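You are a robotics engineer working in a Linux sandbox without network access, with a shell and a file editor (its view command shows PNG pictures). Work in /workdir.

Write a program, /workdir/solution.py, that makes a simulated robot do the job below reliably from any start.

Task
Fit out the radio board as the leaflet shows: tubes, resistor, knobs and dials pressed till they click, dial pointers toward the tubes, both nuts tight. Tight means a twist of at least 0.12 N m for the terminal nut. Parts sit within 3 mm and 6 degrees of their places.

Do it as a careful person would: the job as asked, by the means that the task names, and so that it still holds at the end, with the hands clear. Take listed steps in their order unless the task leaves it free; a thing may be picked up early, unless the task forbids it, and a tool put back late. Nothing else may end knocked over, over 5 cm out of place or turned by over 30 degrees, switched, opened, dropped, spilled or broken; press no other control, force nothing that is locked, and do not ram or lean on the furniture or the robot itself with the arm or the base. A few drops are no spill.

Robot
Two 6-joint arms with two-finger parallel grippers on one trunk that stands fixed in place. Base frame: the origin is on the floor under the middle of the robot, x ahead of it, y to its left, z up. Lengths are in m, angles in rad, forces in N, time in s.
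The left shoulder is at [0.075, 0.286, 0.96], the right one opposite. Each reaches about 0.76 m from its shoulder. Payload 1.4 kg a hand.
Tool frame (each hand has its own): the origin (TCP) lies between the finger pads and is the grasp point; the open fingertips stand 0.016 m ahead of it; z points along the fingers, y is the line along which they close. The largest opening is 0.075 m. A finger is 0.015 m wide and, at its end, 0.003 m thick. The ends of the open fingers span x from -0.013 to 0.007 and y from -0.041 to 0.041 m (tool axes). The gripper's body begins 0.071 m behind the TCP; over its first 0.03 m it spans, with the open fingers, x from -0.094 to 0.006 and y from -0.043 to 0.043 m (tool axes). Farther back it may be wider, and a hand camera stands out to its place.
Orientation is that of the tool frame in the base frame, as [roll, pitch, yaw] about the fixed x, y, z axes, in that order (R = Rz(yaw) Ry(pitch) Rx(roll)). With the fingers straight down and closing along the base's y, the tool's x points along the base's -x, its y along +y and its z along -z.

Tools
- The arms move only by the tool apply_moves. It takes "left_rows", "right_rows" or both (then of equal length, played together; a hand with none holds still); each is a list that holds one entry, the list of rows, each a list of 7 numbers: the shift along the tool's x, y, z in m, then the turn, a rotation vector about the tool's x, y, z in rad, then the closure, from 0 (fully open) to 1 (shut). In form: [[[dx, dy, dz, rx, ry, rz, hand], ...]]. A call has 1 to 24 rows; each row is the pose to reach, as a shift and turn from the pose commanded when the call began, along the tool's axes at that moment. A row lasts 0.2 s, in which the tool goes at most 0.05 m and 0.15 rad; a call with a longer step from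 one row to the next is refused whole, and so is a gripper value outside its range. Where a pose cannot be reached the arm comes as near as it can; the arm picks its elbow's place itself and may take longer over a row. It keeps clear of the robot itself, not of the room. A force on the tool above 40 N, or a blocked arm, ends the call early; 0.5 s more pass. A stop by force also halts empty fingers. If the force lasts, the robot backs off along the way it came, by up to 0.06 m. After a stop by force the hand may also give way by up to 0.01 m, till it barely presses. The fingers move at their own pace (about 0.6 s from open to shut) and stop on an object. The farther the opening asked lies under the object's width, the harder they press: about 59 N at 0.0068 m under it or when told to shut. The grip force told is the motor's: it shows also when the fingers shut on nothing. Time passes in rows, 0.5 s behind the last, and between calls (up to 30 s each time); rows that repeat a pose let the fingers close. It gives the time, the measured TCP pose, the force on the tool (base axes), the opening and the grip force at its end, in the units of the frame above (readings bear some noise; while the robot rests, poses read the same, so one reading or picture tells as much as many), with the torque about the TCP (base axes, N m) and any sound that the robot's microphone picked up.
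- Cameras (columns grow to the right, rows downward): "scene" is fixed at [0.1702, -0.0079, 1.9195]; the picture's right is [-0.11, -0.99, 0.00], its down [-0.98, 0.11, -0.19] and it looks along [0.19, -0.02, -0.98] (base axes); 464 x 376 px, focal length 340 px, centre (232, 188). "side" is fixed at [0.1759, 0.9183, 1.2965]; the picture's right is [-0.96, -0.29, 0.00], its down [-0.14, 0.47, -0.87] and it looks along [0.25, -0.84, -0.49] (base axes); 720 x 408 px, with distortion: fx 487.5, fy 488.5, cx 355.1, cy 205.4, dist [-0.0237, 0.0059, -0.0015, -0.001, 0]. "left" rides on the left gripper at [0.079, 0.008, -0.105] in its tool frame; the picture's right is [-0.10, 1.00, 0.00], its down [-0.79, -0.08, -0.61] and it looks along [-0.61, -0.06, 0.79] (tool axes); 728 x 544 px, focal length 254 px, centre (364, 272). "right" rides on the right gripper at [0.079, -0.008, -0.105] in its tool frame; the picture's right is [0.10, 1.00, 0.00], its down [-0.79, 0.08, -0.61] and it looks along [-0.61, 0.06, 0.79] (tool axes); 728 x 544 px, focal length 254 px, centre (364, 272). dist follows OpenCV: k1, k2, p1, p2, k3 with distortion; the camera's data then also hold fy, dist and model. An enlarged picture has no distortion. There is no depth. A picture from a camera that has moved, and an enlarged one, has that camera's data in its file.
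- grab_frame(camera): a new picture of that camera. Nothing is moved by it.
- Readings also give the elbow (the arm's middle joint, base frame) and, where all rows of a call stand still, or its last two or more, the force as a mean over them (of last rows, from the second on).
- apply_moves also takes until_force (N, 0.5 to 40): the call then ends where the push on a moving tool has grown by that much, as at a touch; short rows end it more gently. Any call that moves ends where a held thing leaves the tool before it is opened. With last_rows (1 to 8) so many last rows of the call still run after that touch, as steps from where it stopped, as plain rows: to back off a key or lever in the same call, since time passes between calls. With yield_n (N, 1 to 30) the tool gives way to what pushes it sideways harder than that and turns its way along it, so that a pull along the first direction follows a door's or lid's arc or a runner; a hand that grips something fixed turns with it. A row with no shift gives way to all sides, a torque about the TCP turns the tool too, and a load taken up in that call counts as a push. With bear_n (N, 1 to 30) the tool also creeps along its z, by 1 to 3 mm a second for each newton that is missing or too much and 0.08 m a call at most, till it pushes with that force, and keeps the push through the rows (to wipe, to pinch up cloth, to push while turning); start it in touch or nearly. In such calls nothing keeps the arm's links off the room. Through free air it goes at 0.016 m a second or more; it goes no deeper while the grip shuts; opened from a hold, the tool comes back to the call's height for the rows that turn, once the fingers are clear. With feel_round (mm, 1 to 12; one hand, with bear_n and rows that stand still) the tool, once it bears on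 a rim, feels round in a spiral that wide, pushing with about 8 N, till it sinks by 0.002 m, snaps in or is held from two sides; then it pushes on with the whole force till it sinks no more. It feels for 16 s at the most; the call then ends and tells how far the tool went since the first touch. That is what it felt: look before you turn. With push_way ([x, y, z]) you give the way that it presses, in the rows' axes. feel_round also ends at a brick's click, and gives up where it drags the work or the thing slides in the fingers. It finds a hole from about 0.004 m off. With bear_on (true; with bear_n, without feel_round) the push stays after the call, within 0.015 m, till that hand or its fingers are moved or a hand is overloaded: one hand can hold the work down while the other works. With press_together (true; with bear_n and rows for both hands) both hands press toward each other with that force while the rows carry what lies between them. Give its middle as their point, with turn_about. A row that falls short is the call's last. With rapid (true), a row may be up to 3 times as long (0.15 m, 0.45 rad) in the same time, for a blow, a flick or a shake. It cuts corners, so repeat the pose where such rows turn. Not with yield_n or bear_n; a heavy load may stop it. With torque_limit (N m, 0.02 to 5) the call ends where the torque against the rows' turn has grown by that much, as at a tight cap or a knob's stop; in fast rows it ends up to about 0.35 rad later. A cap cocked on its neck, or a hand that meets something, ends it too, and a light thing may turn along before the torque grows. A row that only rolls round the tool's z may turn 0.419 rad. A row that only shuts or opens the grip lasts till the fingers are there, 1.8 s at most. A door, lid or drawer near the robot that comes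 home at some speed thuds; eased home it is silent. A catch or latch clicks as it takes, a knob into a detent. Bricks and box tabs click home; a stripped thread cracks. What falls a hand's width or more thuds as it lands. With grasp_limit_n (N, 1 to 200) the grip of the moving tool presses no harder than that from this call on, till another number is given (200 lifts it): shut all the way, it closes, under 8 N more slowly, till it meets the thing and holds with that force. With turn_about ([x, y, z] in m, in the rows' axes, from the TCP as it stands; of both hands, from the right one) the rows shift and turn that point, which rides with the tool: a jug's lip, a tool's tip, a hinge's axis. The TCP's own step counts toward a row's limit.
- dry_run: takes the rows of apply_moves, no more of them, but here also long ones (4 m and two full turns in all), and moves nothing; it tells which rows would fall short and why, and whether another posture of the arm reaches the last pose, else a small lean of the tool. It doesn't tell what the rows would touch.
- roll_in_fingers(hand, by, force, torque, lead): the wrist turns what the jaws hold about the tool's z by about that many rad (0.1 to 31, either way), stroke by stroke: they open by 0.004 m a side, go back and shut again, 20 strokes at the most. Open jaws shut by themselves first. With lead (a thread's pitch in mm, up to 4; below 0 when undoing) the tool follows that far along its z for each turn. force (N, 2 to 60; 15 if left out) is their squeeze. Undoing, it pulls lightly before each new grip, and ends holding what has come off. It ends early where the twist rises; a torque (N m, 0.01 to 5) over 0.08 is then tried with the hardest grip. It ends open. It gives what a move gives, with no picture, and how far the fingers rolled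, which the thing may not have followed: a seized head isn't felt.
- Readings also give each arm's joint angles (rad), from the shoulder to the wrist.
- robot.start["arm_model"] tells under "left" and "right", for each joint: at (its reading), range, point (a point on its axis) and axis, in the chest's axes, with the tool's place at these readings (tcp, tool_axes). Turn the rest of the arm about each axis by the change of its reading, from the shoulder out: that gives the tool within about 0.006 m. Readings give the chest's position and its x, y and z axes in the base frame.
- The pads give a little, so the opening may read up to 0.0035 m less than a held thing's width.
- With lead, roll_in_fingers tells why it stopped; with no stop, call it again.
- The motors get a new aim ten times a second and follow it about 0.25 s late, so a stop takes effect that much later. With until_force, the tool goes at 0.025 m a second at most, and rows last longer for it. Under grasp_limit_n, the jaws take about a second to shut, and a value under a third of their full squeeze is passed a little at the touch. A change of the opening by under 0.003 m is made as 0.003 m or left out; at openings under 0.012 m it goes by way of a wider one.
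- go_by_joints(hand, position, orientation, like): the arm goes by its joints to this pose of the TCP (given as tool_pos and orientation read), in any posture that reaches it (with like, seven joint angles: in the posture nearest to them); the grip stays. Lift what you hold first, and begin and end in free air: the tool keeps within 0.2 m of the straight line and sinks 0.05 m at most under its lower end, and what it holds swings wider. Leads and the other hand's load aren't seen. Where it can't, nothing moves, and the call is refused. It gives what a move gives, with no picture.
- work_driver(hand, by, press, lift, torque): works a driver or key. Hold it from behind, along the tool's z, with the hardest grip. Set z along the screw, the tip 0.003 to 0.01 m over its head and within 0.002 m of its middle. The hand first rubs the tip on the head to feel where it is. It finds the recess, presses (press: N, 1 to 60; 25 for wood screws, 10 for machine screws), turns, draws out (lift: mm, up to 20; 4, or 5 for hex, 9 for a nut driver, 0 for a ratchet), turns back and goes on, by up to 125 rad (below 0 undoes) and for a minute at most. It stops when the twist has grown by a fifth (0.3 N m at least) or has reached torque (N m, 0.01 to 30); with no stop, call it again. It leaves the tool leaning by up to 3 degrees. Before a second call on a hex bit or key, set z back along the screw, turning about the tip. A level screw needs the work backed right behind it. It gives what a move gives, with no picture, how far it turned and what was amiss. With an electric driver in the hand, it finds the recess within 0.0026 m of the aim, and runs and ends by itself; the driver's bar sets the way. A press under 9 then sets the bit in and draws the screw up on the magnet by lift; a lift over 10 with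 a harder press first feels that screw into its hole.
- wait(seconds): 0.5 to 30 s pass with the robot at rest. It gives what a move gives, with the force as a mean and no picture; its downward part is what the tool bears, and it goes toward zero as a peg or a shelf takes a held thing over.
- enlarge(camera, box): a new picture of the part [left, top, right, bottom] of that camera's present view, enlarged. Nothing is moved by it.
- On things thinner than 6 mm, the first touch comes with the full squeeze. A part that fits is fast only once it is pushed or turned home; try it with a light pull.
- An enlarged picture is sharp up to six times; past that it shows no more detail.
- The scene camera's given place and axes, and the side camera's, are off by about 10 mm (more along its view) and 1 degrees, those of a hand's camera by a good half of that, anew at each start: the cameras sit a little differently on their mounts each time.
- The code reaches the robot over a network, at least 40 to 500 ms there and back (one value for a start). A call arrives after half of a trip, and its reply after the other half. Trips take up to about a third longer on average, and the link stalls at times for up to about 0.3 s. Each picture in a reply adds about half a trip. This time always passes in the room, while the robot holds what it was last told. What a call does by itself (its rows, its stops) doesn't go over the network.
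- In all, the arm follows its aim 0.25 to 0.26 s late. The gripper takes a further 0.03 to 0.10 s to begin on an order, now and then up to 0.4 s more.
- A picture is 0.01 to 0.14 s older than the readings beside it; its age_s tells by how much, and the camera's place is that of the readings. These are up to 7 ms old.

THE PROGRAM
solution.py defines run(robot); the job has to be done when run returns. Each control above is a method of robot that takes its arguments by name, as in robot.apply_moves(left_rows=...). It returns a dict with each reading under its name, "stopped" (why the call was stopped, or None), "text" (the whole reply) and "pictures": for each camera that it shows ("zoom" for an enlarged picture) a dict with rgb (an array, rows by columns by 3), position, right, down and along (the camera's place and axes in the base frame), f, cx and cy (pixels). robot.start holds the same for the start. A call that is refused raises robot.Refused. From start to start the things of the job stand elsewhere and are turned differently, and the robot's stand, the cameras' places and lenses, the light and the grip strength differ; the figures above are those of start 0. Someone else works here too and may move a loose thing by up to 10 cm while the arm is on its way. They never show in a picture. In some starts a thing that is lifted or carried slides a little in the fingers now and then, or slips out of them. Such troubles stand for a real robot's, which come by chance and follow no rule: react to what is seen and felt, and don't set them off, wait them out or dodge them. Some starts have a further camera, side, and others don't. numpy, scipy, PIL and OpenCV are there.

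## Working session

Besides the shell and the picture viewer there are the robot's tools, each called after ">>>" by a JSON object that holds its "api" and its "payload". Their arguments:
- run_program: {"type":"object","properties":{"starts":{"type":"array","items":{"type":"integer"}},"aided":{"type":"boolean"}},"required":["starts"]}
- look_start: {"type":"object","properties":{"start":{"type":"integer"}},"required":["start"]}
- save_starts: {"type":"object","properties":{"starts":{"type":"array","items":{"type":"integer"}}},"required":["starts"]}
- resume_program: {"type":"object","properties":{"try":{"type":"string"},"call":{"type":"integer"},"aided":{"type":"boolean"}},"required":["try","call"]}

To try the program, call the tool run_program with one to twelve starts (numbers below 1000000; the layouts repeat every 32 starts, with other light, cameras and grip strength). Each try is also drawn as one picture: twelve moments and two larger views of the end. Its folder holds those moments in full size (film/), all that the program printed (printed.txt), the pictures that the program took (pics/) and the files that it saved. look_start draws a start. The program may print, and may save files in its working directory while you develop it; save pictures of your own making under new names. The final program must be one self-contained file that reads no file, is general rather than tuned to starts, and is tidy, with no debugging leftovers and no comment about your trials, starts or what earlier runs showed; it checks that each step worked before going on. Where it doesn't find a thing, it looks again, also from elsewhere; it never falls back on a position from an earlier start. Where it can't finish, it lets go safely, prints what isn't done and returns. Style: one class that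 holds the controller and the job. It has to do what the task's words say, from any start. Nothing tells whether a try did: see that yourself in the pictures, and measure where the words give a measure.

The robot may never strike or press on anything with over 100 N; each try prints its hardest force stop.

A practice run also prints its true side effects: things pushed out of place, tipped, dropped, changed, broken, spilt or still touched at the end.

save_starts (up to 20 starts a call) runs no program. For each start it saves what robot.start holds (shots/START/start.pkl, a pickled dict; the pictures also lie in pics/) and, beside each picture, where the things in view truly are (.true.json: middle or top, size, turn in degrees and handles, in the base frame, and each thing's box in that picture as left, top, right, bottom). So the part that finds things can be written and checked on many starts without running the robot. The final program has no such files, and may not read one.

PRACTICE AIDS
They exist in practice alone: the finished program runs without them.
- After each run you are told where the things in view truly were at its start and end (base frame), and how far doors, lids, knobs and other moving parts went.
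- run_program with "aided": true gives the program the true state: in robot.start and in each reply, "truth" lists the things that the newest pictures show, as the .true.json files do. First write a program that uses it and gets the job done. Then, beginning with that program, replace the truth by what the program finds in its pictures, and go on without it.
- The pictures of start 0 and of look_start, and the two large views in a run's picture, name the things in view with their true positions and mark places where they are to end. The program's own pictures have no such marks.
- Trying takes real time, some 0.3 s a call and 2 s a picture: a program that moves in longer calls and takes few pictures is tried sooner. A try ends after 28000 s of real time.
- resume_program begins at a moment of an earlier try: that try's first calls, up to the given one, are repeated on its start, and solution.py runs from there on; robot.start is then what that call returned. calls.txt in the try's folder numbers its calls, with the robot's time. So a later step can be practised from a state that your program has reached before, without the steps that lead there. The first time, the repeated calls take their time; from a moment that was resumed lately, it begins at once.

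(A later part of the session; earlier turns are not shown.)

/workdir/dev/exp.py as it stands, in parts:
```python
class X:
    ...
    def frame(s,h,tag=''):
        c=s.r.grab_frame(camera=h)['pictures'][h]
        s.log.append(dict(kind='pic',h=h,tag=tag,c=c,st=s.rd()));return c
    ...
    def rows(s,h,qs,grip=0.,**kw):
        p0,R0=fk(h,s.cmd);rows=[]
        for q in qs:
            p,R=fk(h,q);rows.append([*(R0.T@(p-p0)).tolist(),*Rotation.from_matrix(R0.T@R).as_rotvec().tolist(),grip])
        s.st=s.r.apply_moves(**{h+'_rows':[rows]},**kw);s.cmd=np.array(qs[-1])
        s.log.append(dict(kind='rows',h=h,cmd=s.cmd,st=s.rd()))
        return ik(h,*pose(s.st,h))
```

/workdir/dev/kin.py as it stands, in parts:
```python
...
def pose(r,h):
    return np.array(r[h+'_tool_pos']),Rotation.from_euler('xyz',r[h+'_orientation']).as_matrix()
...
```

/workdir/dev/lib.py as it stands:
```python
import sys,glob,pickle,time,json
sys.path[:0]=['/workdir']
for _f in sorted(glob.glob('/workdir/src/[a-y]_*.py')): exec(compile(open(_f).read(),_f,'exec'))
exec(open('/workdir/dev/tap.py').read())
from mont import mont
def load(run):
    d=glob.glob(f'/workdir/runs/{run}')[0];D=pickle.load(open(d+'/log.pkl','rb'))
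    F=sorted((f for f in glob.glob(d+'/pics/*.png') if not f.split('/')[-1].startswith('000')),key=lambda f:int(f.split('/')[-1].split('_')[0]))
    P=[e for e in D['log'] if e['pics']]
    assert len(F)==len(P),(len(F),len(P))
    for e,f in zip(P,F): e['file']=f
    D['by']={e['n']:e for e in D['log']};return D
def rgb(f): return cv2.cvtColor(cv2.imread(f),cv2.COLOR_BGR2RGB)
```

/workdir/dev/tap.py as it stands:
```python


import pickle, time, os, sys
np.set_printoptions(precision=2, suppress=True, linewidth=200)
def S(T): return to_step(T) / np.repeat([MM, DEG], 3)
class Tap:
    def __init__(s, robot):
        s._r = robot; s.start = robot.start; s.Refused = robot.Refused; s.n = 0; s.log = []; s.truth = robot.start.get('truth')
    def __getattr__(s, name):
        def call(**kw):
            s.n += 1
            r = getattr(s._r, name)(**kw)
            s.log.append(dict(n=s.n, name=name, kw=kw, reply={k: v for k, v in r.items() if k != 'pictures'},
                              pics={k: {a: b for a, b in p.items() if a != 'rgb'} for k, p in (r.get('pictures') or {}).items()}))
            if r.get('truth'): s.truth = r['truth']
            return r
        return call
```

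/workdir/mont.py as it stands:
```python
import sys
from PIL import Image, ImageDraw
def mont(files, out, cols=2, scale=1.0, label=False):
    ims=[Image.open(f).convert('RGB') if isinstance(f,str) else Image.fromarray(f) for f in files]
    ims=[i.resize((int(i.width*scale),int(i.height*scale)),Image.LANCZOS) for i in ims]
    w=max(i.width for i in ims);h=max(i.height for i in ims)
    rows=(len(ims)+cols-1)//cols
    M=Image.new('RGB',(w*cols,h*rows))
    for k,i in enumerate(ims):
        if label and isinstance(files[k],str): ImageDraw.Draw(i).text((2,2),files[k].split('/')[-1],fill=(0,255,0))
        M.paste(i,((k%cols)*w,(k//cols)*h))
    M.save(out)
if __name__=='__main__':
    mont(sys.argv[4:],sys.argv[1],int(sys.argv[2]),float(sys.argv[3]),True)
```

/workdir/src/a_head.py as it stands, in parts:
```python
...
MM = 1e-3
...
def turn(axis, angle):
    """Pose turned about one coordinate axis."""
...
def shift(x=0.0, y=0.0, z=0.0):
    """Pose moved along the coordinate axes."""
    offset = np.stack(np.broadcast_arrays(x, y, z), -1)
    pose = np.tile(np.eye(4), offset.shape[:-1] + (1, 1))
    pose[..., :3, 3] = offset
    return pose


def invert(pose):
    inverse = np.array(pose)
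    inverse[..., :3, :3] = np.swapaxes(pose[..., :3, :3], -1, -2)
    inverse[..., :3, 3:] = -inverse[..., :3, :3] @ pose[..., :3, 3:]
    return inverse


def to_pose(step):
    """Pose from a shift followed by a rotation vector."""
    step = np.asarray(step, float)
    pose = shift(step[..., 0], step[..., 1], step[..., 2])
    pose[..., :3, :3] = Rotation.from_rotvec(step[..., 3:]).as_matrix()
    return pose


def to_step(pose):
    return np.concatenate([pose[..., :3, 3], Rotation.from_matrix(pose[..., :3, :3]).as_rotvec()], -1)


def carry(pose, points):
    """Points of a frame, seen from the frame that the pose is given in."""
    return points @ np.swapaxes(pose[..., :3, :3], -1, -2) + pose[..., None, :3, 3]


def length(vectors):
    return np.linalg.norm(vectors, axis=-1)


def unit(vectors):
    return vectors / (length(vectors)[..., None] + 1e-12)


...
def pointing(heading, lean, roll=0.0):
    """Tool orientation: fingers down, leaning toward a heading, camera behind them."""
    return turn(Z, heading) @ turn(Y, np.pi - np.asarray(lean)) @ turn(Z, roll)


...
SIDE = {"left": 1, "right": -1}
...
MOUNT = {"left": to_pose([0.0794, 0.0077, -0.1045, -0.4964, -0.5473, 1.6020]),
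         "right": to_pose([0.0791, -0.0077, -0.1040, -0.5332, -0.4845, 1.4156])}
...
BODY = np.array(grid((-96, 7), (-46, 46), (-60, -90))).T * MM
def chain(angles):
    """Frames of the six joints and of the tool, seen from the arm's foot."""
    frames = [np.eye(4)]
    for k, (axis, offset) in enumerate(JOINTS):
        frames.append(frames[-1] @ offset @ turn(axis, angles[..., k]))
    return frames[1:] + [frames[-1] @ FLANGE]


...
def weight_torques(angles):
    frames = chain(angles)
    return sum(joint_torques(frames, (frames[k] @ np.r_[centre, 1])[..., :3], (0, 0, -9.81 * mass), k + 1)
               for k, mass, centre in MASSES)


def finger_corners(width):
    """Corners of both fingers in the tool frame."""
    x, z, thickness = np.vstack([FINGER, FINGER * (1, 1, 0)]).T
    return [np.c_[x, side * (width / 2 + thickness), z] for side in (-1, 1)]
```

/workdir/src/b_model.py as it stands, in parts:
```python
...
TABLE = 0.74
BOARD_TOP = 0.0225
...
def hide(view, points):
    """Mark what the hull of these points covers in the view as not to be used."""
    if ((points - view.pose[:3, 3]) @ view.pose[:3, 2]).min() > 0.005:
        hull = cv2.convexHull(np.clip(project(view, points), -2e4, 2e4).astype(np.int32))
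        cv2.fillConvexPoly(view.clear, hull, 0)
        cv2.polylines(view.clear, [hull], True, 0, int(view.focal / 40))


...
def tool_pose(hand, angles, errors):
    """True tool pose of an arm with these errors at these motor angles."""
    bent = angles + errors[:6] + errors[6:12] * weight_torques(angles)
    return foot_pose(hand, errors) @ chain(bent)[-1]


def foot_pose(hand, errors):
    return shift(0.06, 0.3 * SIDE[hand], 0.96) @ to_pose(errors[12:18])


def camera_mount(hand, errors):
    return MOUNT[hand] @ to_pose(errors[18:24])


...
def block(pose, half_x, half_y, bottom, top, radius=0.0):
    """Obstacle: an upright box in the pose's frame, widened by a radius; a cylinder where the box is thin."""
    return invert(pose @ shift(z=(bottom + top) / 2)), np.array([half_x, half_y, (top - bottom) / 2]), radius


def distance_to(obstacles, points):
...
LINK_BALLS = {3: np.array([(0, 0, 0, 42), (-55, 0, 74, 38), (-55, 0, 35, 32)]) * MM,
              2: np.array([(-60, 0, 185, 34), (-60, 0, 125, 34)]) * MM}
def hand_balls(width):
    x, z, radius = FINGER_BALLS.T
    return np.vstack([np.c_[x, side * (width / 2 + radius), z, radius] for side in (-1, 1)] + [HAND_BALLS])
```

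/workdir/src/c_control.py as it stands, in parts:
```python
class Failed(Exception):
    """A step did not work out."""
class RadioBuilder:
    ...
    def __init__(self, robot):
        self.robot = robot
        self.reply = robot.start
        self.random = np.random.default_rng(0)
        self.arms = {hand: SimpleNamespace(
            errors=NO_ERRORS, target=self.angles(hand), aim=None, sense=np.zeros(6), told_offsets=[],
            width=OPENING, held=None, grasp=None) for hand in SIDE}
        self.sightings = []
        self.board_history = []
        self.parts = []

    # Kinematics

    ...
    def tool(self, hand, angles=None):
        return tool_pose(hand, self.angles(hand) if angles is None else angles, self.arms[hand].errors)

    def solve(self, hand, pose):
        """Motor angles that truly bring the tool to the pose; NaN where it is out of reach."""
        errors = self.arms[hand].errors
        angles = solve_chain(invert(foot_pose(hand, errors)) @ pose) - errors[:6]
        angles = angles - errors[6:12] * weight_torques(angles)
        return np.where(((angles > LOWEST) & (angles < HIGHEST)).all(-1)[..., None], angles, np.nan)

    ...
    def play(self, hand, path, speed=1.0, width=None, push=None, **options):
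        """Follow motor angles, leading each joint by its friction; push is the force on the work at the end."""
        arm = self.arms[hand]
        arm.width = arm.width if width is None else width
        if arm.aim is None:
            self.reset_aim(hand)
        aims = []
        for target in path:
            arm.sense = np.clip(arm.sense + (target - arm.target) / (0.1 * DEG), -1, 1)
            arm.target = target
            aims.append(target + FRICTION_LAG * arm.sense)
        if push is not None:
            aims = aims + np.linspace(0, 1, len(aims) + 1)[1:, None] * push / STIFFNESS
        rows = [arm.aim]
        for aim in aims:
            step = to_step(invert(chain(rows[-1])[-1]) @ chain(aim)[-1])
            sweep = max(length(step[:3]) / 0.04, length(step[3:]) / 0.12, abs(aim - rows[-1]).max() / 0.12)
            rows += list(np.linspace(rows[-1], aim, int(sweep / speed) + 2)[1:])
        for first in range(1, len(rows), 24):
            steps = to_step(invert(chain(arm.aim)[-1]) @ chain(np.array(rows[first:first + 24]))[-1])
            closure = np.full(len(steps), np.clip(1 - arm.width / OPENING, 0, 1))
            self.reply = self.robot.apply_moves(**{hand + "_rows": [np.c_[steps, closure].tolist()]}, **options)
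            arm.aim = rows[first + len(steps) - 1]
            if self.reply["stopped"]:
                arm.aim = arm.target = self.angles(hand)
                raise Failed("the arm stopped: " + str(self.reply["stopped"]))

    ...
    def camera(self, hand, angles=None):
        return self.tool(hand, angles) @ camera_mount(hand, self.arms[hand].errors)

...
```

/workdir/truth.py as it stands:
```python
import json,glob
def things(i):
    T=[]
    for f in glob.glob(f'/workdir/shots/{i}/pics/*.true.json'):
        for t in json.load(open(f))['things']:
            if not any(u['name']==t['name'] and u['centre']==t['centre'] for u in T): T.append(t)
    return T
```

View /workdir/tmp/m1.png

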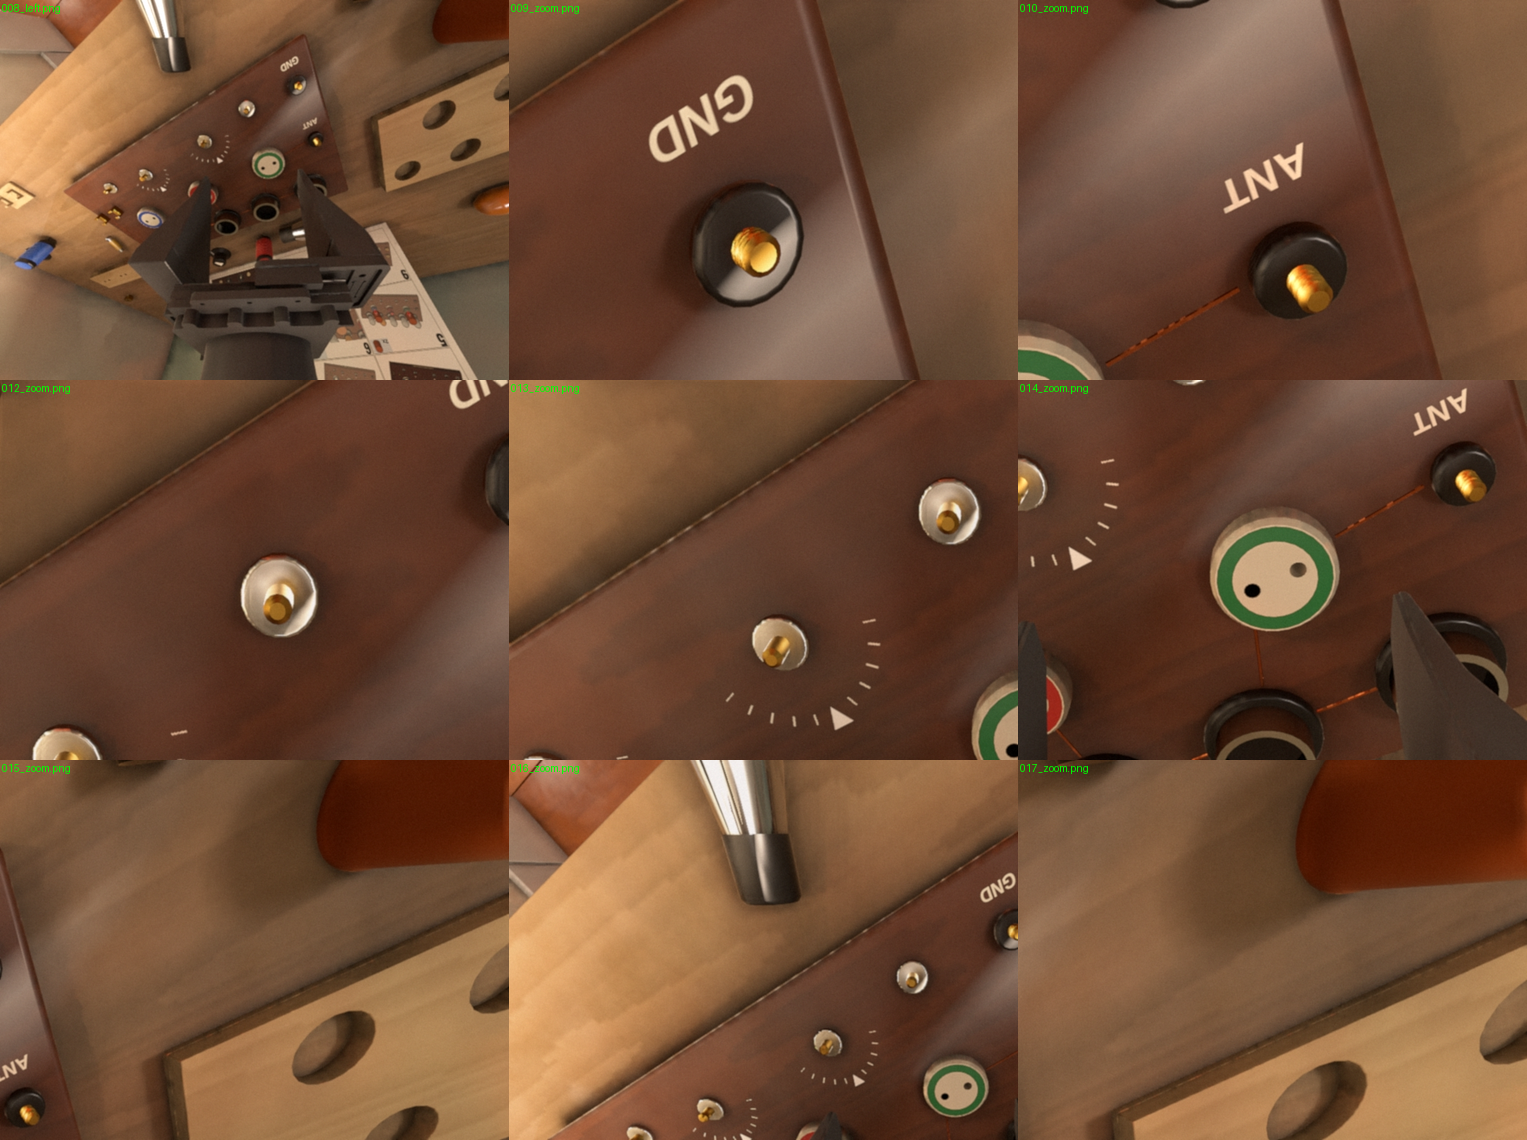

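View /workdir/tmp/m2.png

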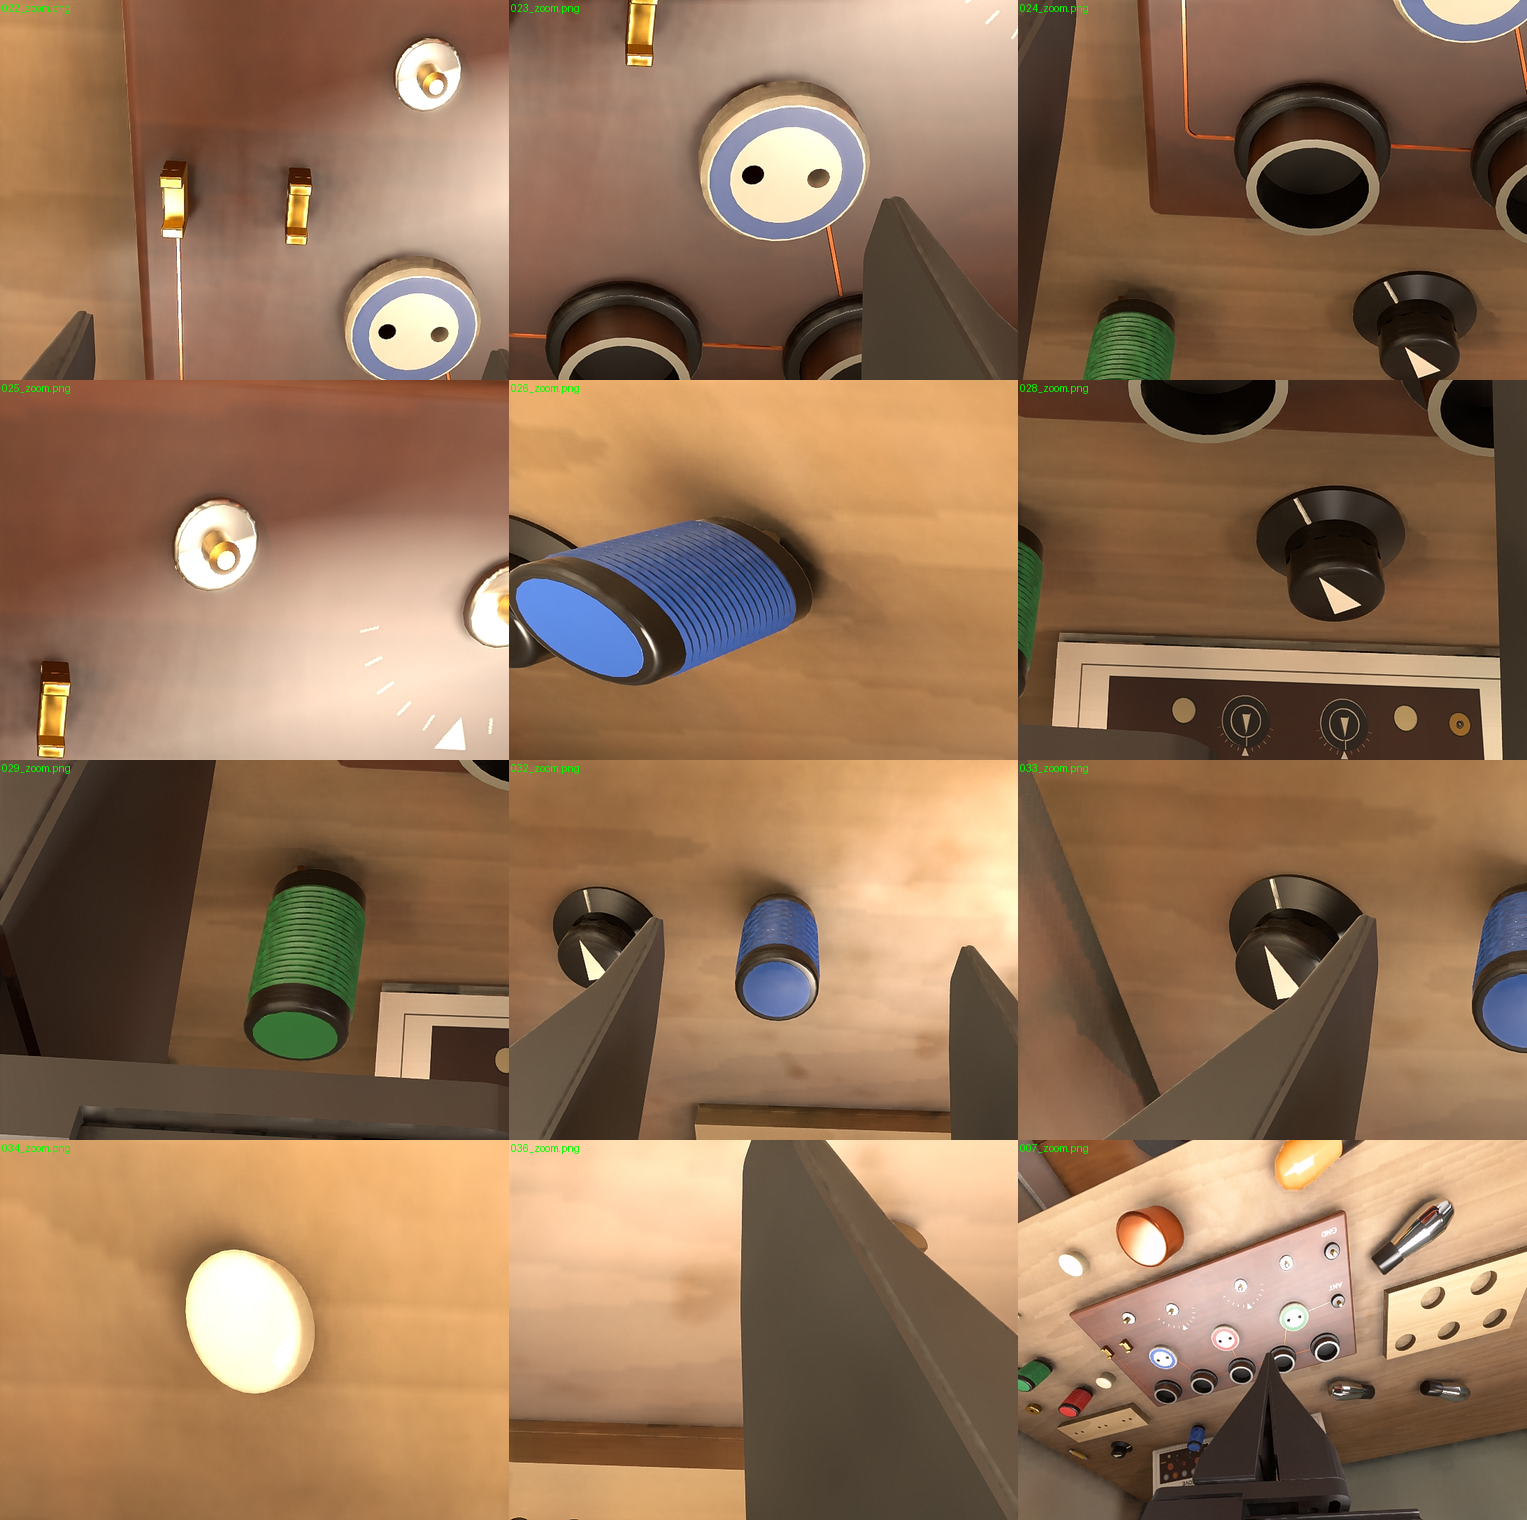

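```bash
cd /workdir; head -20 runs/012_start0/calls.txt; tail -3 runs/012_start0/calls.txt; ls runs/012_start0; cat runs/012_start0/printed.txt; python - <<'E'
exec(open('dev/lib.py').read())
D=load('012_start0'); print(len(D['log'])); print([(e['n'],e['name']) for e in D['log'][:12]])
print(D['log'][3]['reply'])
print(D['log'][3]['pics'].keys())
E
```

```text
1 1.0 s go_by_joints
2 3.4 s apply_moves
3 4.6 s go_by_joints
4 6.7 s apply_moves
5 9.0 s apply_moves
6 9.5 s enlarge
7 14.5 s apply_moves
8 14.9 s enlarge
9 21.7 s apply_moves
10 23.2 s apply_moves
11 23.6 s enlarge
12 30.0 s apply_moves
13 32.9 s apply_moves
14 33.3 s enlarge
15 39.6 s apply_moves
16 41.3 s apply_moves
17 41.7 s enlarge
18 47.7 s apply_moves
19 48.2 s enlarge
20 51.6 s apply_moves
64 137.4 s enlarge
65 139.1 s apply_moves
66 139.5 s grab_frame
calls.txt
film
film.png
log.pkl
pics
printed.txt
solution.py
board [array([ 0.43, -0.05, -1.57])] [0.0, 17.3, 12.0, 2.4, 3.2, 0.2, 0.5, 0.0, 9.1, 1.3, 2.1, 1.8, 1.8, 0.6]
66
[(1, 'go_by_joints'), (2, 'apply_moves'), (3, 'go_by_joints'), (4, 'apply_moves'), (5, 'apply_moves'), (6, 'enlarge'), (7, 'apply_moves'), (8, 'enlarge'), (9, 'apply_moves'), (10, 'apply_moves'), (11, 'enlarge'), (12, 'apply_moves')]
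{'stopped': None, 'text': "time_s: 6.7\nleft_tool_pos: [0.2074, 0.3015, 1.0006]\nleft_orientation: [3.136, -0.005, 3.142]\nleft_wrist_force: [0.7, -0.7, 0.7]\nleft_ft_torque: [0.02, 0.0, 0.0]\nleft_width: 0.0\nleft_gripper_force: 43.1\nleft_joint angles: [-0.003, -0.3, 0.0, 1.998, 1.449, 1.576, -0.003]\nleft_elbow: [0.002, 0.3002, 1.2122]\nright_tool_pos: [0.2092, -0.3003, 1.0003]\nright_orientation: [3.138, 0.005, -3.14]\nright_wrist_force: [1.8, -2.1, -1.8]\nright_ft_torque: [0.01, -0.16, 0.08]\nright_width: 0.0\nright_gripper_force: 43.4\nright_joint angles: [-0.007, -0.302, 0.0, 1.998, 1.44, 1.567, -0.007]\nright_elbow: [0.0021, -0.3, 1.2122]\nright joints allow a turn about the tool's z of: [1.92, -1.92]\nchest position: [0.0002, -0.0, 0.96]\nchest axes: [[1.0, 0.0, 0.0], [0.0, 1.0, 0.0], [0.0, 0.0, 1.0]]", 'time_s': 6.7, 'left_tool_pos': [0.2074, 0.3015, 1.0006], 'left_orientation': [3.136, -0.005, 3.142], 'left_wrist_force': [0.7, -0.7, 0.7], 'left_ft_torque': [0.02, 0.0, 0.0], 'left_width': 0.0, 'left_gripper_force': 43.1, 'left_joint angles': [-0.003, -0.3, 0.0, 1.998, 1.449, 1.576, -0.003], 'left_elbow': [0.002, 0.3002, 1.2122], 'right_tool_pos': [0.2092, -0.3003, 1.0003], 'right_orientation': [3.138, 0.005, -3.14], 'right_wrist_force': [1.8, -2.1, -1.8], 'right_ft_torque': [0.01, -0.16, 0.08], 'right_width': 0.0, 'right_gripper_force': 43.4, 'right_joint angles': [-0.007, -0.302, 0.0, 1.998, 1.44, 1.567, -0.007], 'right_elbow': [0.0021, -0.3, 1.2122], "right joints allow a turn about the tool's z of": [1.92, -1.92], 'chest position': [0.0002, -0.0, 0.96], 'chest axes': [[1.0, 0.0, 0.0], [0.0, 1.0, 0.0], [0.0, 0.0, 1.0]]}
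dict_keys([])
```

```bash
cd /workdir; cat > dev/sv.py <<'E'
exec(open('/workdir/dev/lib.py').read())
from truth import things
def survey(i):
    D=load(f'01[23]_start{i}'); V=[]
    for r in D['views']:
        e=D['by'][r['n']]; p=list(e['pics'].values())[0]; h=r['hand']; er=D['arms'][h].errors
        T=tool_pose(h,r['angles'],er); im=rgb(e['file'])
        v=SimpleNamespace(hand=h,angles=r['angles'],tag=r['tag'],pose=T@camera_mount(h,er),focal=p['f'],centre=np.array([p['cx'],p['cy']]),image=np.sqrt(im.astype(np.float32)/255+.01),clear=np.zeros(im.shape[:2],np.uint8),rgb=im,file=e['file'])
        v.clear[3:-3,3:-3]=255
        for c in finger_corners(0)+[BODY]: hide(v,carry(T,c))
        V.append(v)
    x,y,yaw=D['board'][-1]
    return D,V,shift(x,y,TABLE+BOARD_TOP)@turn(Z,yaw)
def ray(v,u): return v.pose[:3,3], unit(v.pose[:3,:3]@np.r_[(np.array(u)+.5-v.centre)/v.focal,1])
def tri(*rs):
    A=sum(np.eye(3)-np.outer(d,d) for o,d in rs); return np.linalg.solve(A,sum((np.eye(3)-np.outer(d,d))@o for o,d in rs))
def hit(v,u,z=TABLE):
    o,d=ray(v,u); return o+d*(z-o[2])/d[2]
E
python - <<'E'
exec(open('/workdir/dev/sv.py').read())
D,V,B=survey(0)
mont([v.rgb for v in V if v.tag!='cal'],'tmp/m1.png',4,.6)
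E
```

```text
(no output)
```

View /workdir/tmp/m1.png

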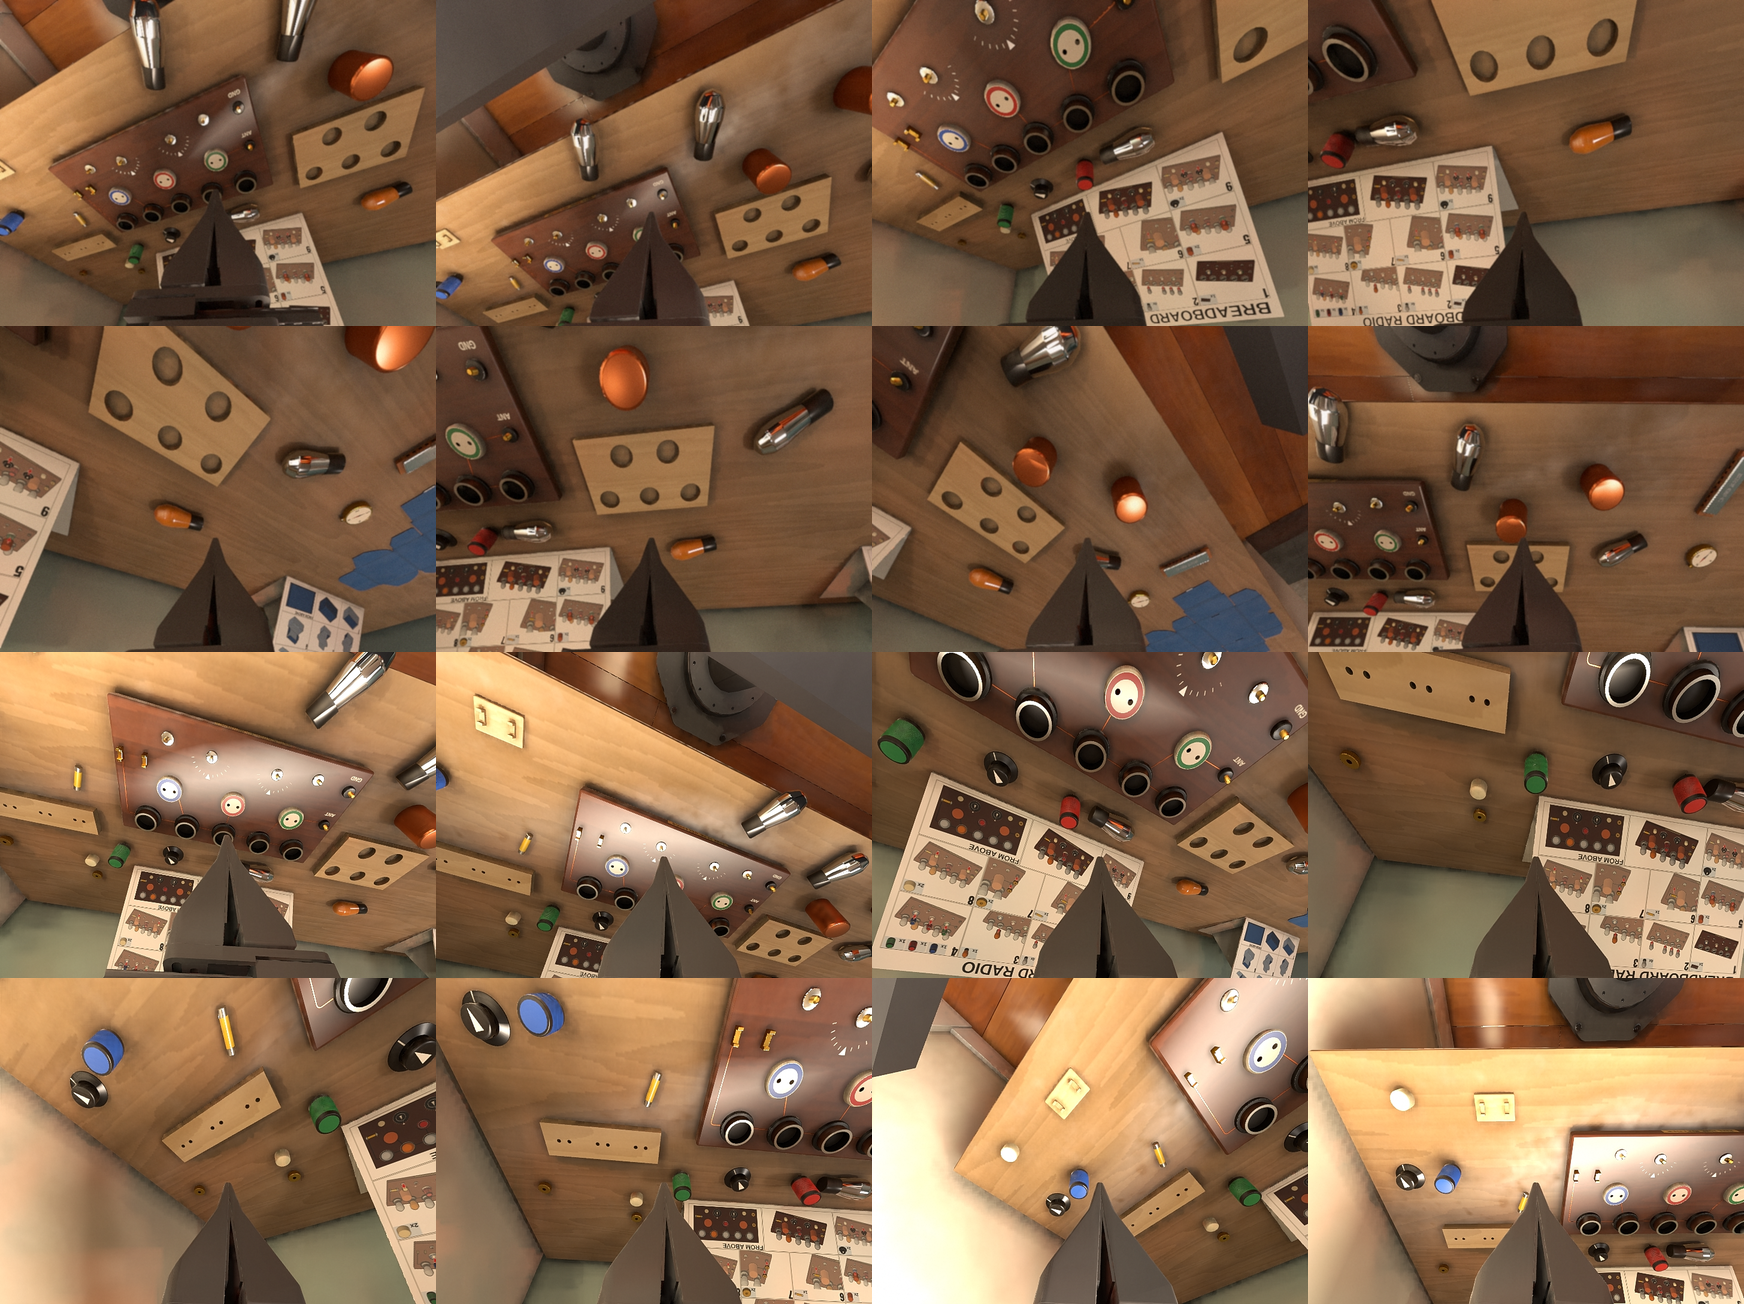

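```bash
cd /workdir; python - <<'E'
exec(open('/workdir/dev/sv.py').read())
np.set_printoptions(precision=3,suppress=True)
D,V,B=survey(0); W=[v for v in V if v.tag!='cal']
def P(x,y):
    k=int(y//326.4)*4+int(x//436); return W[k],((x%436)/.6,(y%326.4)/.6)
def R(x,y): return ray(*P(x,y))
print('bottom left(+y)',tri(R(1222,133),R(1722-228,146),R(78,462),R(1142,861)), hit(*P(1222,133)))
print('bottom right',tri(R(933,772),R(1540,797),R(346,1113)),hit(*P(933,772)))
c=D['by'][66]['pics']['scene']; print({k:v for k,v in c.items()})
s=SimpleNamespace(pose=np.eye(4),focal=c['f'],centre=np.array([c['cx'],c['cy']])); s.pose[:3,:3]=np.array([c['right'],c['down'],c['along']]).T; s.pose[:3,3]=c['position']
print('top left',tri(R(1283,305),ray(s,(144,48))))
print('table front',hit(*P(1400,403)),hit(*P(1700,404)),'right',hit(*P(1310,1080)),hit(*P(1392,1300)), 'back',hit(*P(1700,206)))
print('rack',[hit(*P(*u),TABLE+.012) for u in ((572,440),(715,426),(714,507),(592,514))])
print('coil rack',[hit(*P(*u),TABLE+.008) for u in ((540,1122),(661,1134),(660,1164),(552,1155))])
print('resistor',tri(R(228,1032),R(653,1090),R(78,778)),tri(R(224,1010),R(657,1074)),tri(R(233,1054),R(649,1106)))
print('nut2',tri(R(1349,760),R(199,1189),R(566,1210)),'nut1',tri(R(1480,816),R(294,1176),R(637,1219)))
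print(things(0)[-1],[ (t['name'],t['centre']) for t in things(0) if 'nut' in t['name'] or 'leaf' in t['name']])
E
```

```text
bottom left(+y) [0.665 0.191 0.734] [0.662 0.193 0.74 ]
bottom right [ 0.65  -0.227  0.748] [ 0.664 -0.23   0.74 ]
{'position': array([ 0.17 , -0.008,  1.919]), 'right': array([-0.109, -0.994,  0.   ]), 'down': array([-0.976,  0.107, -0.19 ]), 'along': array([ 0.189, -0.021, -0.982]), 'f': 339.8, 'cx': 232.0, 'cy': 188.0, 'age_s': 0.122}
top left [0.806 0.194 0.989]
table front [0.231 0.137 0.74 ] [0.231 0.527 0.74 ] right [ 0.264 -0.594  0.74 ] [ 0.802 -0.688  0.74 ] back [0.952 0.643 0.74 ]
rack [array([0.445, 0.191, 0.752]), array([0.447, 0.383, 0.752]), array([0.572, 0.394, 0.752]), array([0.565, 0.181, 0.752])]
coil rack [array([ 0.523, -0.477,  0.748]), array([ 0.523, -0.294,  0.748]), array([ 0.577, -0.289,  0.748]), array([ 0.579, -0.473,  0.748])]
resistor [ 0.465 -0.313  0.739] [ 0.448 -0.308  0.732] [ 0.478 -0.316  0.765]
nut2 [ 0.529 -0.387  0.907] nut1 [ 0.693 -0.323  0.775]
{'name': 'terminal nut', 'centre': [0.725, -0.327, 0.746], 'size': [0.023, 0.023, 0.013], 'yaw': -146.0, 'tilt': 0, 'foot_top_z': [0.74, 0.753], 'box': [296, 145, 303, 151]} [('terminal nut', [0.725, -0.327, 0.746])]
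```

```bash
cd /workdir; python - <<'E'
import re
s=open('src/c_control.py').read()
old=s[s.index("        rows = [arm.aim]\n"):s.index("        for first in range(1, len(rows), 24):")]
new='''        rows = [arm.aim]
        for aim in aims:
            poses = chain(np.linspace(rows[-1], aim, 11))[-1]
            steps = 10 * to_step(invert(poses[:-1]) @ poses[1:])
            sweep = max(length(steps[:, :3]).max() / 0.04, length(steps[:, 3:]).max() / 0.12,
                        abs(aim - rows[-1]).max() / 0.12)
            rows += list(np.linspace(rows[-1], aim, int(sweep / speed) + 2)[1:])
'''
s=s.replace(old,new)
open('src/c_control.py','w').write(s)
E
cat > src/d_plan.py <<'E'

    # Keeping clear

    def obstacles(self, hand, without=None):
        """Everything that this arm must not touch."""
        other = "left" if hand == "right" else "right"
        blocks = self.surroundings + [place_block(self.board, item) for item in BOARD_BLOCKS if self.board_history]
        for part in self.parts:
            if part is not without and part.pose is not None:
                blocks += [place_block(part.pose, item) for item in part.kind.blocks]
        centres, radii = self.balls(other, self.angles(other), self.arms[other].width)
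        return blocks + [block(shift(*centre), 0, 0, -0.05, 0.05, 0.075) for centre in centres[[0, 45, 52, 57, 59]]]

    def balls(self, hand, angles, width, load=None):
        """Centres and radii of balls that cover the arm from the forearm on, and what it carries."""
        errors = self.arms[hand].errors
        frames = chain(angles + errors[:6] + errors[6:12] * weight_torques(angles))
        foot = foot_pose(hand, errors)
        groups = [(frames[-1], hand_balls(width))] + [(frames[k], balls) for k, balls in LINK_BALLS.items()]
        groups += [] if load is None else [(frames[-1], load)]
        return (np.concatenate([carry(foot @ frame, balls[:, :3]) for frame, balls in groups], -2),
                np.concatenate([balls[:, 3] for _, balls in groups]))

    def clearances(self, hand, angles, obstacles, width, load=None):
        centres, radii = self.balls(hand, angles, width, load)
        return distance_to(obstacles, centres) - radii

    def load(self, hand):
        """Balls that cover the held part, in the tool frame."""
        arm = self.arms[hand]
        if arm.held is None:
            return None
        balls = arm.held.kind.balls
        return np.c_[carry(invert(arm.grasp), balls[:, :3]), balls[:, 3]]

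    def travel(self, hand, goal, width=None):
        """Move to these motor angles by the shortest way found that keeps clear of everything."""
        arm = self.arms[hand]
        start, obstacles = arm.target, self.obstacles(hand)
        widest = max(arm.width, width or 0)
        ends = self.clearances(hand, np.array([start, goal]), obstacles, widest, self.load(hand))
        share = np.linspace(0, 1, 17)[1:, None]

        def is_clear(ways):
            corners = np.concatenate([np.broadcast_to(start, ways[:, :1].shape), ways], 1)
            angles = (corners[:, :-1, None] + share * np.diff(corners, axis=1)[:, :, None]).reshape(len(ways), -1, 6)
            gaps = self.clearances(hand, angles, obstacles, widest, self.load(hand))
            away = abs(angles[:, :, None] - np.array([start, goal])).max(-1)[..., None]
            needed = np.minimum((ends - 2 * MM + 0.03 * away).min(2), 22 * MM)
            return (gaps > needed).all((1, 2))

        if is_clear(goal[None, None])[0]:
            return self.play(hand, [goal], width=width)
        for spread in (0.02, 0.05, 0.1, 0.2):
            noise = self.random.normal(size=(2, 300, 6)) * spread * (1, 1, 1, 3, 3, 3)
            vias = [self.solve(hand, shift(z=self.random.uniform(0, 0.08 + spread, 300)) @ self.tool(hand, end)
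                               @ to_pose(shake)) for end, shake in zip((start, goal), noise)]
            vias = [via[~np.isnan(via).any(1)] for via in vias]
            count = min(len(via) for via in vias)
            ways = np.stack([vias[0][:count], vias[1][:count], np.tile(goal, (count, 1))], 1)
            ways = ways[np.argsort(length(ways[:, 0] - start) + length(np.diff(ways, axis=1)).sum(1))]
            for first in range(0, count, 25):
                clear = ways[first:first + 25][is_clear(ways[first:first + 25])]
                if len(clear):
                    return self.play(hand, clear[0], width=width)
        raise Failed("no free way")

    def vantage(self, hand, point, cost, distance=(0.12, 0.3)):
        """Motor angles from which the camera sees the point well; cost rates the way from point to camera."""
        draw, count = self.random.uniform, 6000
        outward = np.arctan2(point[1] - 0.3 * SIDE[hand], point[0] - 0.06)
        tools = pointing(outward + draw(-1.6, 1.6, count), draw(-0.3, 1.1, count), draw(-1, 1, count) ** 3 * 1.5)
        ray = unit(np.c_[draw(-0.5, 0.5, count), draw(-0.75, -0.1, count), np.ones(count)])
        seen = carry(MOUNT[hand], ray * draw(*distance, count)[:, None])
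        tools[:, :3, 3] = point - (tools[:, :3, :3] @ seen[..., None])[..., 0]
        angles, eyes = self.solve(hand, tools), (tools @ MOUNT[hand])[:, :3, 3]
        costs = cost(eyes - point) + 0.1 * length(angles - self.arms[hand].target)
        order = np.argsort(costs)[:min(1200, np.isfinite(costs).sum())]
        obstacles = self.obstacles(hand)
        for first in range(0, len(order), 200):
            batch = order[first:first + 200]
            sight = point + (eyes[batch] - point)[:, None] * np.linspace(0.3, 1, 8)[:, None]
            free = ((self.clearances(hand, angles[batch], obstacles, self.arms[hand].width).min(1) > 15 * MM)
                    & (distance_to(obstacles, sight).min(1) > 5 * MM))
            if free.any():
                return angles[batch[free][0]]
        return None
E
cat >> src/b_model.py <<'E'


def place_block(pose, item):
    return item[0] @ invert(pose), item[1], item[2]


def peg(x, y, radius, top, bottom=0):
    return block(shift(x * MM, y * MM), 0, 0, bottom * MM, top * MM, radius * MM)


BOARD_BLOCKS = ([block(shift(), 0.19, 0.1, -BOARD_TOP, 0)]
                + [peg(x, 64, 20, 20) for x in (-140, -70, 0, 70, 140)] + [peg(x, 0, 21, 10) for x in (-105, 0, 105)]
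                + [peg(x, y, 3, 21) for x, y in ((-113, -70), (-50, -62), (50, -62), (113, -70), (-168, -4), (-168, -66))]
                + [peg(x, -36, 7, 16) for x in (143, 177)])


def kind(name, solid, bands):
    """A kind of part. Bands (radius, bottom, top in mm) are cylinders that cover it."""
    balls = [(0, 0, height, radius) for radius, bottom, top in bands
             for height in np.linspace(bottom + min(radius, top - bottom) / 2, top - min(radius, top - bottom) / 2, 3)]
    return SimpleNamespace(name=name, solid=solid, blocks=[peg(0, 0, r, top, bottom) for r, bottom, top in bands],
                           balls=np.array(balls) * MM)


KINDS = {k.name: k for k in (
    kind("silvered", None, [(14, 0, 35), (19, 35, 90)]), kind("amber", None, [(14, 0, 35), (19, 35, 90)]),
    kind("green", None, [(15, 0, 56)]), kind("red", None, [(15, 0, 56)]), kind("blue", None, [(15, 0, 56)]),
    kind("can", None, [(24.5, 0, 66)]), kind("dial", None, [(24, 0, 6), (13, 0, 24)]), kind("knob", None, [(12.5, 0, 20)]),
    kind("nut", None, [(11.5, 0, 13)]), kind("resistor", None, [(4, 0, 44)]))}
E
python - <<'E'
s=open('/workdir/src/c_control.py').read()
s=s.replace("        self.parts = []\n","        self.parts = []\n        self.surroundings = []\n")
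open('/workdir/src/c_control.py','w').write(s)
exec(open('/workdir/dev/lib.py').read())
print(len(hand_balls(0)), hand_balls(0)[[0,45,52]])
from truth import things
for i in (0,3,4):
  for t in things(i):
    if t['tilt']>5 or 'dial' in t['name']: print(i,t)
E
```

```text
Traceback (most recent call last):
  File "<stdin>", line 4, in <module>
  File "<string>", line 3, in <module>
  File "/workdir/src/d_plan.py", line 4
    def obstacles(self, hand, without=None):
IndentationError: unexpected indent
```

```bash
cd /workdir; cat > dev/lib.py <<'E'
import sys,glob,pickle,time,json,os
sys.path[:0]=['/workdir']
_src=''.join(open(_f).read() for _f in sorted(glob.glob('/workdir/src/[a-y]_*.py')))
_p=f'/workdir/tmp/all_{os.getpid()%7}.py'; open(_p,'w').write(_src)
exec(compile(_src,_p,'exec'))
exec(open('/workdir/dev/tap.py').read())
from mont import mont
def load(run):
    d=sorted(glob.glob(f'/workdir/runs/{run}'))[-1];D=pickle.load(open(d+'/log.pkl','rb'))
    F=sorted((f for f in glob.glob(d+'/pics/*.png') if not f.split('/')[-1].startswith('000')),key=lambda f:int(f.split('/')[-1].split('_')[0]))
    P=[e for e in D['log'] if e['pics']]
    assert len(F)>=len(P),(len(F),len(P))
    for e,f in zip(P,F[len(F)-len(P):]): e['file']=f
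    D['by']={e['n']:e for e in D['log']};D['dir']=d;return D
def rgb(f): return cv2.cvtColor(cv2.imread(f),cv2.COLOR_BGR2RGB)
E
python - <<'E'
exec(open('/workdir/dev/lib.py').read())
print(len(hand_balls(0)), hand_balls(0)[[0,45,52]]*1000)
from truth import things
for i in (0,3,4):
  for t in things(i):
    if t['tilt']>5 or 'dial' in t['name']: print(i,t)
E
```

```text
59 [[   4.5   -1.6   14.5    1.6]
 [ -44.   -32.   -75.    18. ]
 [ -44.     0.  -135.    34. ]]
0 {'name': 'silvered amplifier tube', 'centre': [0.594, 0.052, 0.758], 'size': [0.038, 0.038, 0.09], 'yaw': -160.0, 'tilt': 86, 'foot_top_z': [0.732, 0.784], 'box': [274, 198, 301, 224]}
0 {'name': 'silvered amplifier tube', 'centre': [0.3, 0.214, 0.758], 'size': [0.038, 0.038, 0.09], 'yaw': -92.0, 'tilt': 86, 'foot_top_z': [0.732, 0.784], 'box': [375, 262, 421, 292]}
0 {'name': 'silvered amplifier tube', 'centre': [0.46, 0.475, 0.758], 'size': [0.038, 0.038, 0.09], 'yaw': 54.0, 'tilt': 86, 'foot_top_z': [0.732, 0.784], 'box': [238, 333, 267, 392]}
0 {'name': 'amber detector tube', 'centre': [0.666, 0.358, 0.758], 'size': [0.038, 0.038, 0.09], 'yaw': 30.0, 'tilt': 86, 'foot_top_z': [0.732, 0.784], 'box': [160, 265, 196, 309]}
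0 {'name': 'silvered amplifier tube', 'centre': [0.262, 0.037, 0.758], 'size': [0.038, 0.038, 0.09], 'yaw': -97.0, 'tilt': 86, 'foot_top_z': [0.732, 0.784], 'box': [414, 219, 454, 245]}
0 {'name': 'tuning dial', 'centre': [0.605, -0.143, 0.752], 'size': [0.048, 0.048, 0.024], 'yaw': 125.0, 'tilt': 0, 'foot_top_z': [0.74, 0.764], 'box': [307, 171, 324, 185]}
0 {'name': 'tuning dial', 'centre': [0.413, -0.508, 0.752], 'size': [0.048, 0.048, 0.024], 'yaw': 104.0, 'tilt': 0, 'foot_top_z': [0.74, 0.764]}
3 {'name': 'silvered amplifier tube', 'centre': [0.589, 0.403, 0.758], 'size': [0.038, 0.038, 0.09], 'yaw': 22.0, 'tilt': 86, 'foot_top_z': [0.732, 0.784], 'box': [223, 266, 255, 299]}
3 {'name': 'silvered amplifier tube', 'centre': [0.31, 0.465, 0.758], 'size': [0.038, 0.038, 0.09], 'yaw': -48.0, 'tilt': 86, 'foot_top_z': [0.732, 0.784], 'box': [323, 319, 371, 340]}
3 {'name': 'amber detector tube', 'centre': [0.566, 0.159, 0.758], 'size': [0.038, 0.038, 0.09], 'yaw': -54.0, 'tilt': 86, 'foot_top_z': [0.732, 0.784], 'box': [282, 223, 319, 239]}
3 {'name': 'silvered amplifier tube', 'centre': [0.202, 0.306, 0.757], 'size': [0.038, 0.038, 0.09], 'yaw': -125.0, 'tilt': 80, 'foot_top_z': [0.727, 0.787], 'box': [404, 284, 431, 306]}
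3 {'name': 'tuning dial', 'centre': [0.622, -0.29, 0.752], 'size': [0.048, 0.048, 0.024], 'yaw': 54.0, 'tilt': 0, 'foot_top_z': [0.74, 0.764], 'box': [341, 161, 356, 171]}
3 {'name': 'tuning dial', 'centre': [0.398, -0.322, 0.752], 'size': [0.048, 0.048, 0.024], 'yaw': -33.0, 'tilt': 0, 'foot_top_z': [0.74, 0.764], 'box': [410, 167, 425, 179]}
4 {'name': 'red coil', 'centre': [0.526, -0.203, 0.755], 'size': [0.03, 0.03, 0.056], 'yaw': -86.0, 'tilt': 90, 'foot_top_z': [0.737, 0.772], 'box': [382, 170, 406, 183]}
4 {'name': 'silvered amplifier tube', 'centre': [0.477, 0.534, 0.758], 'size': [0.038, 0.038, 0.09], 'yaw': -70.0, 'tilt': 86, 'foot_top_z': [0.732, 0.784], 'box': [253, 348, 317, 383]}
4 {'name': 'silvered amplifier tube', 'centre': [0.667, 0.289, 0.757], 'size': [0.038, 0.038, 0.09], 'yaw': 68.0, 'tilt': 87, 'foot_top_z': [0.728, 0.786], 'box': [232, 242, 272, 274]}
4 {'name': 'silvered amplifier tube', 'centre': [0.647, 0.113, 0.758], 'size': [0.038, 0.038, 0.09], 'yaw': 55.0, 'tilt': 86, 'foot_top_z': [0.732, 0.784], 'box': [289, 205, 311, 236]}
4 {'name': 'amber detector tube', 'centre': [0.69, 0.392, 0.758], 'size': [0.038, 0.038, 0.09], 'yaw': -158.0, 'tilt': 86, 'foot_top_z': [0.732, 0.784], 'box': [190, 264, 230, 301]}
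4 {'name': 'silvered amplifier tube', 'centre': [0.616, 0.577, 0.758], 'size': [0.038, 0.038, 0.09], 'yaw': 19.0, 'tilt': 86, 'foot_top_z': [0.732, 0.784], 'box': [150, 336, 206, 394]}
4 {'name': 'tuning dial', 'centre': [0.471, -0.248, 0.752], 'size': [0.048, 0.048, 0.024], 'yaw': -9.0, 'tilt': 0, 'foot_top_z': [0.74, 0.764], 'box': [410, 168, 428, 181]}
4 {'name': 'tuning dial', 'centre': [0.387, -0.433, 0.752], 'size': [0.048, 0.048, 0.024], 'yaw': 43.0, 'tilt': 0, 'foot_top_z': [0.74, 0.764], 'box': [454, 156, 470, 162]}
```

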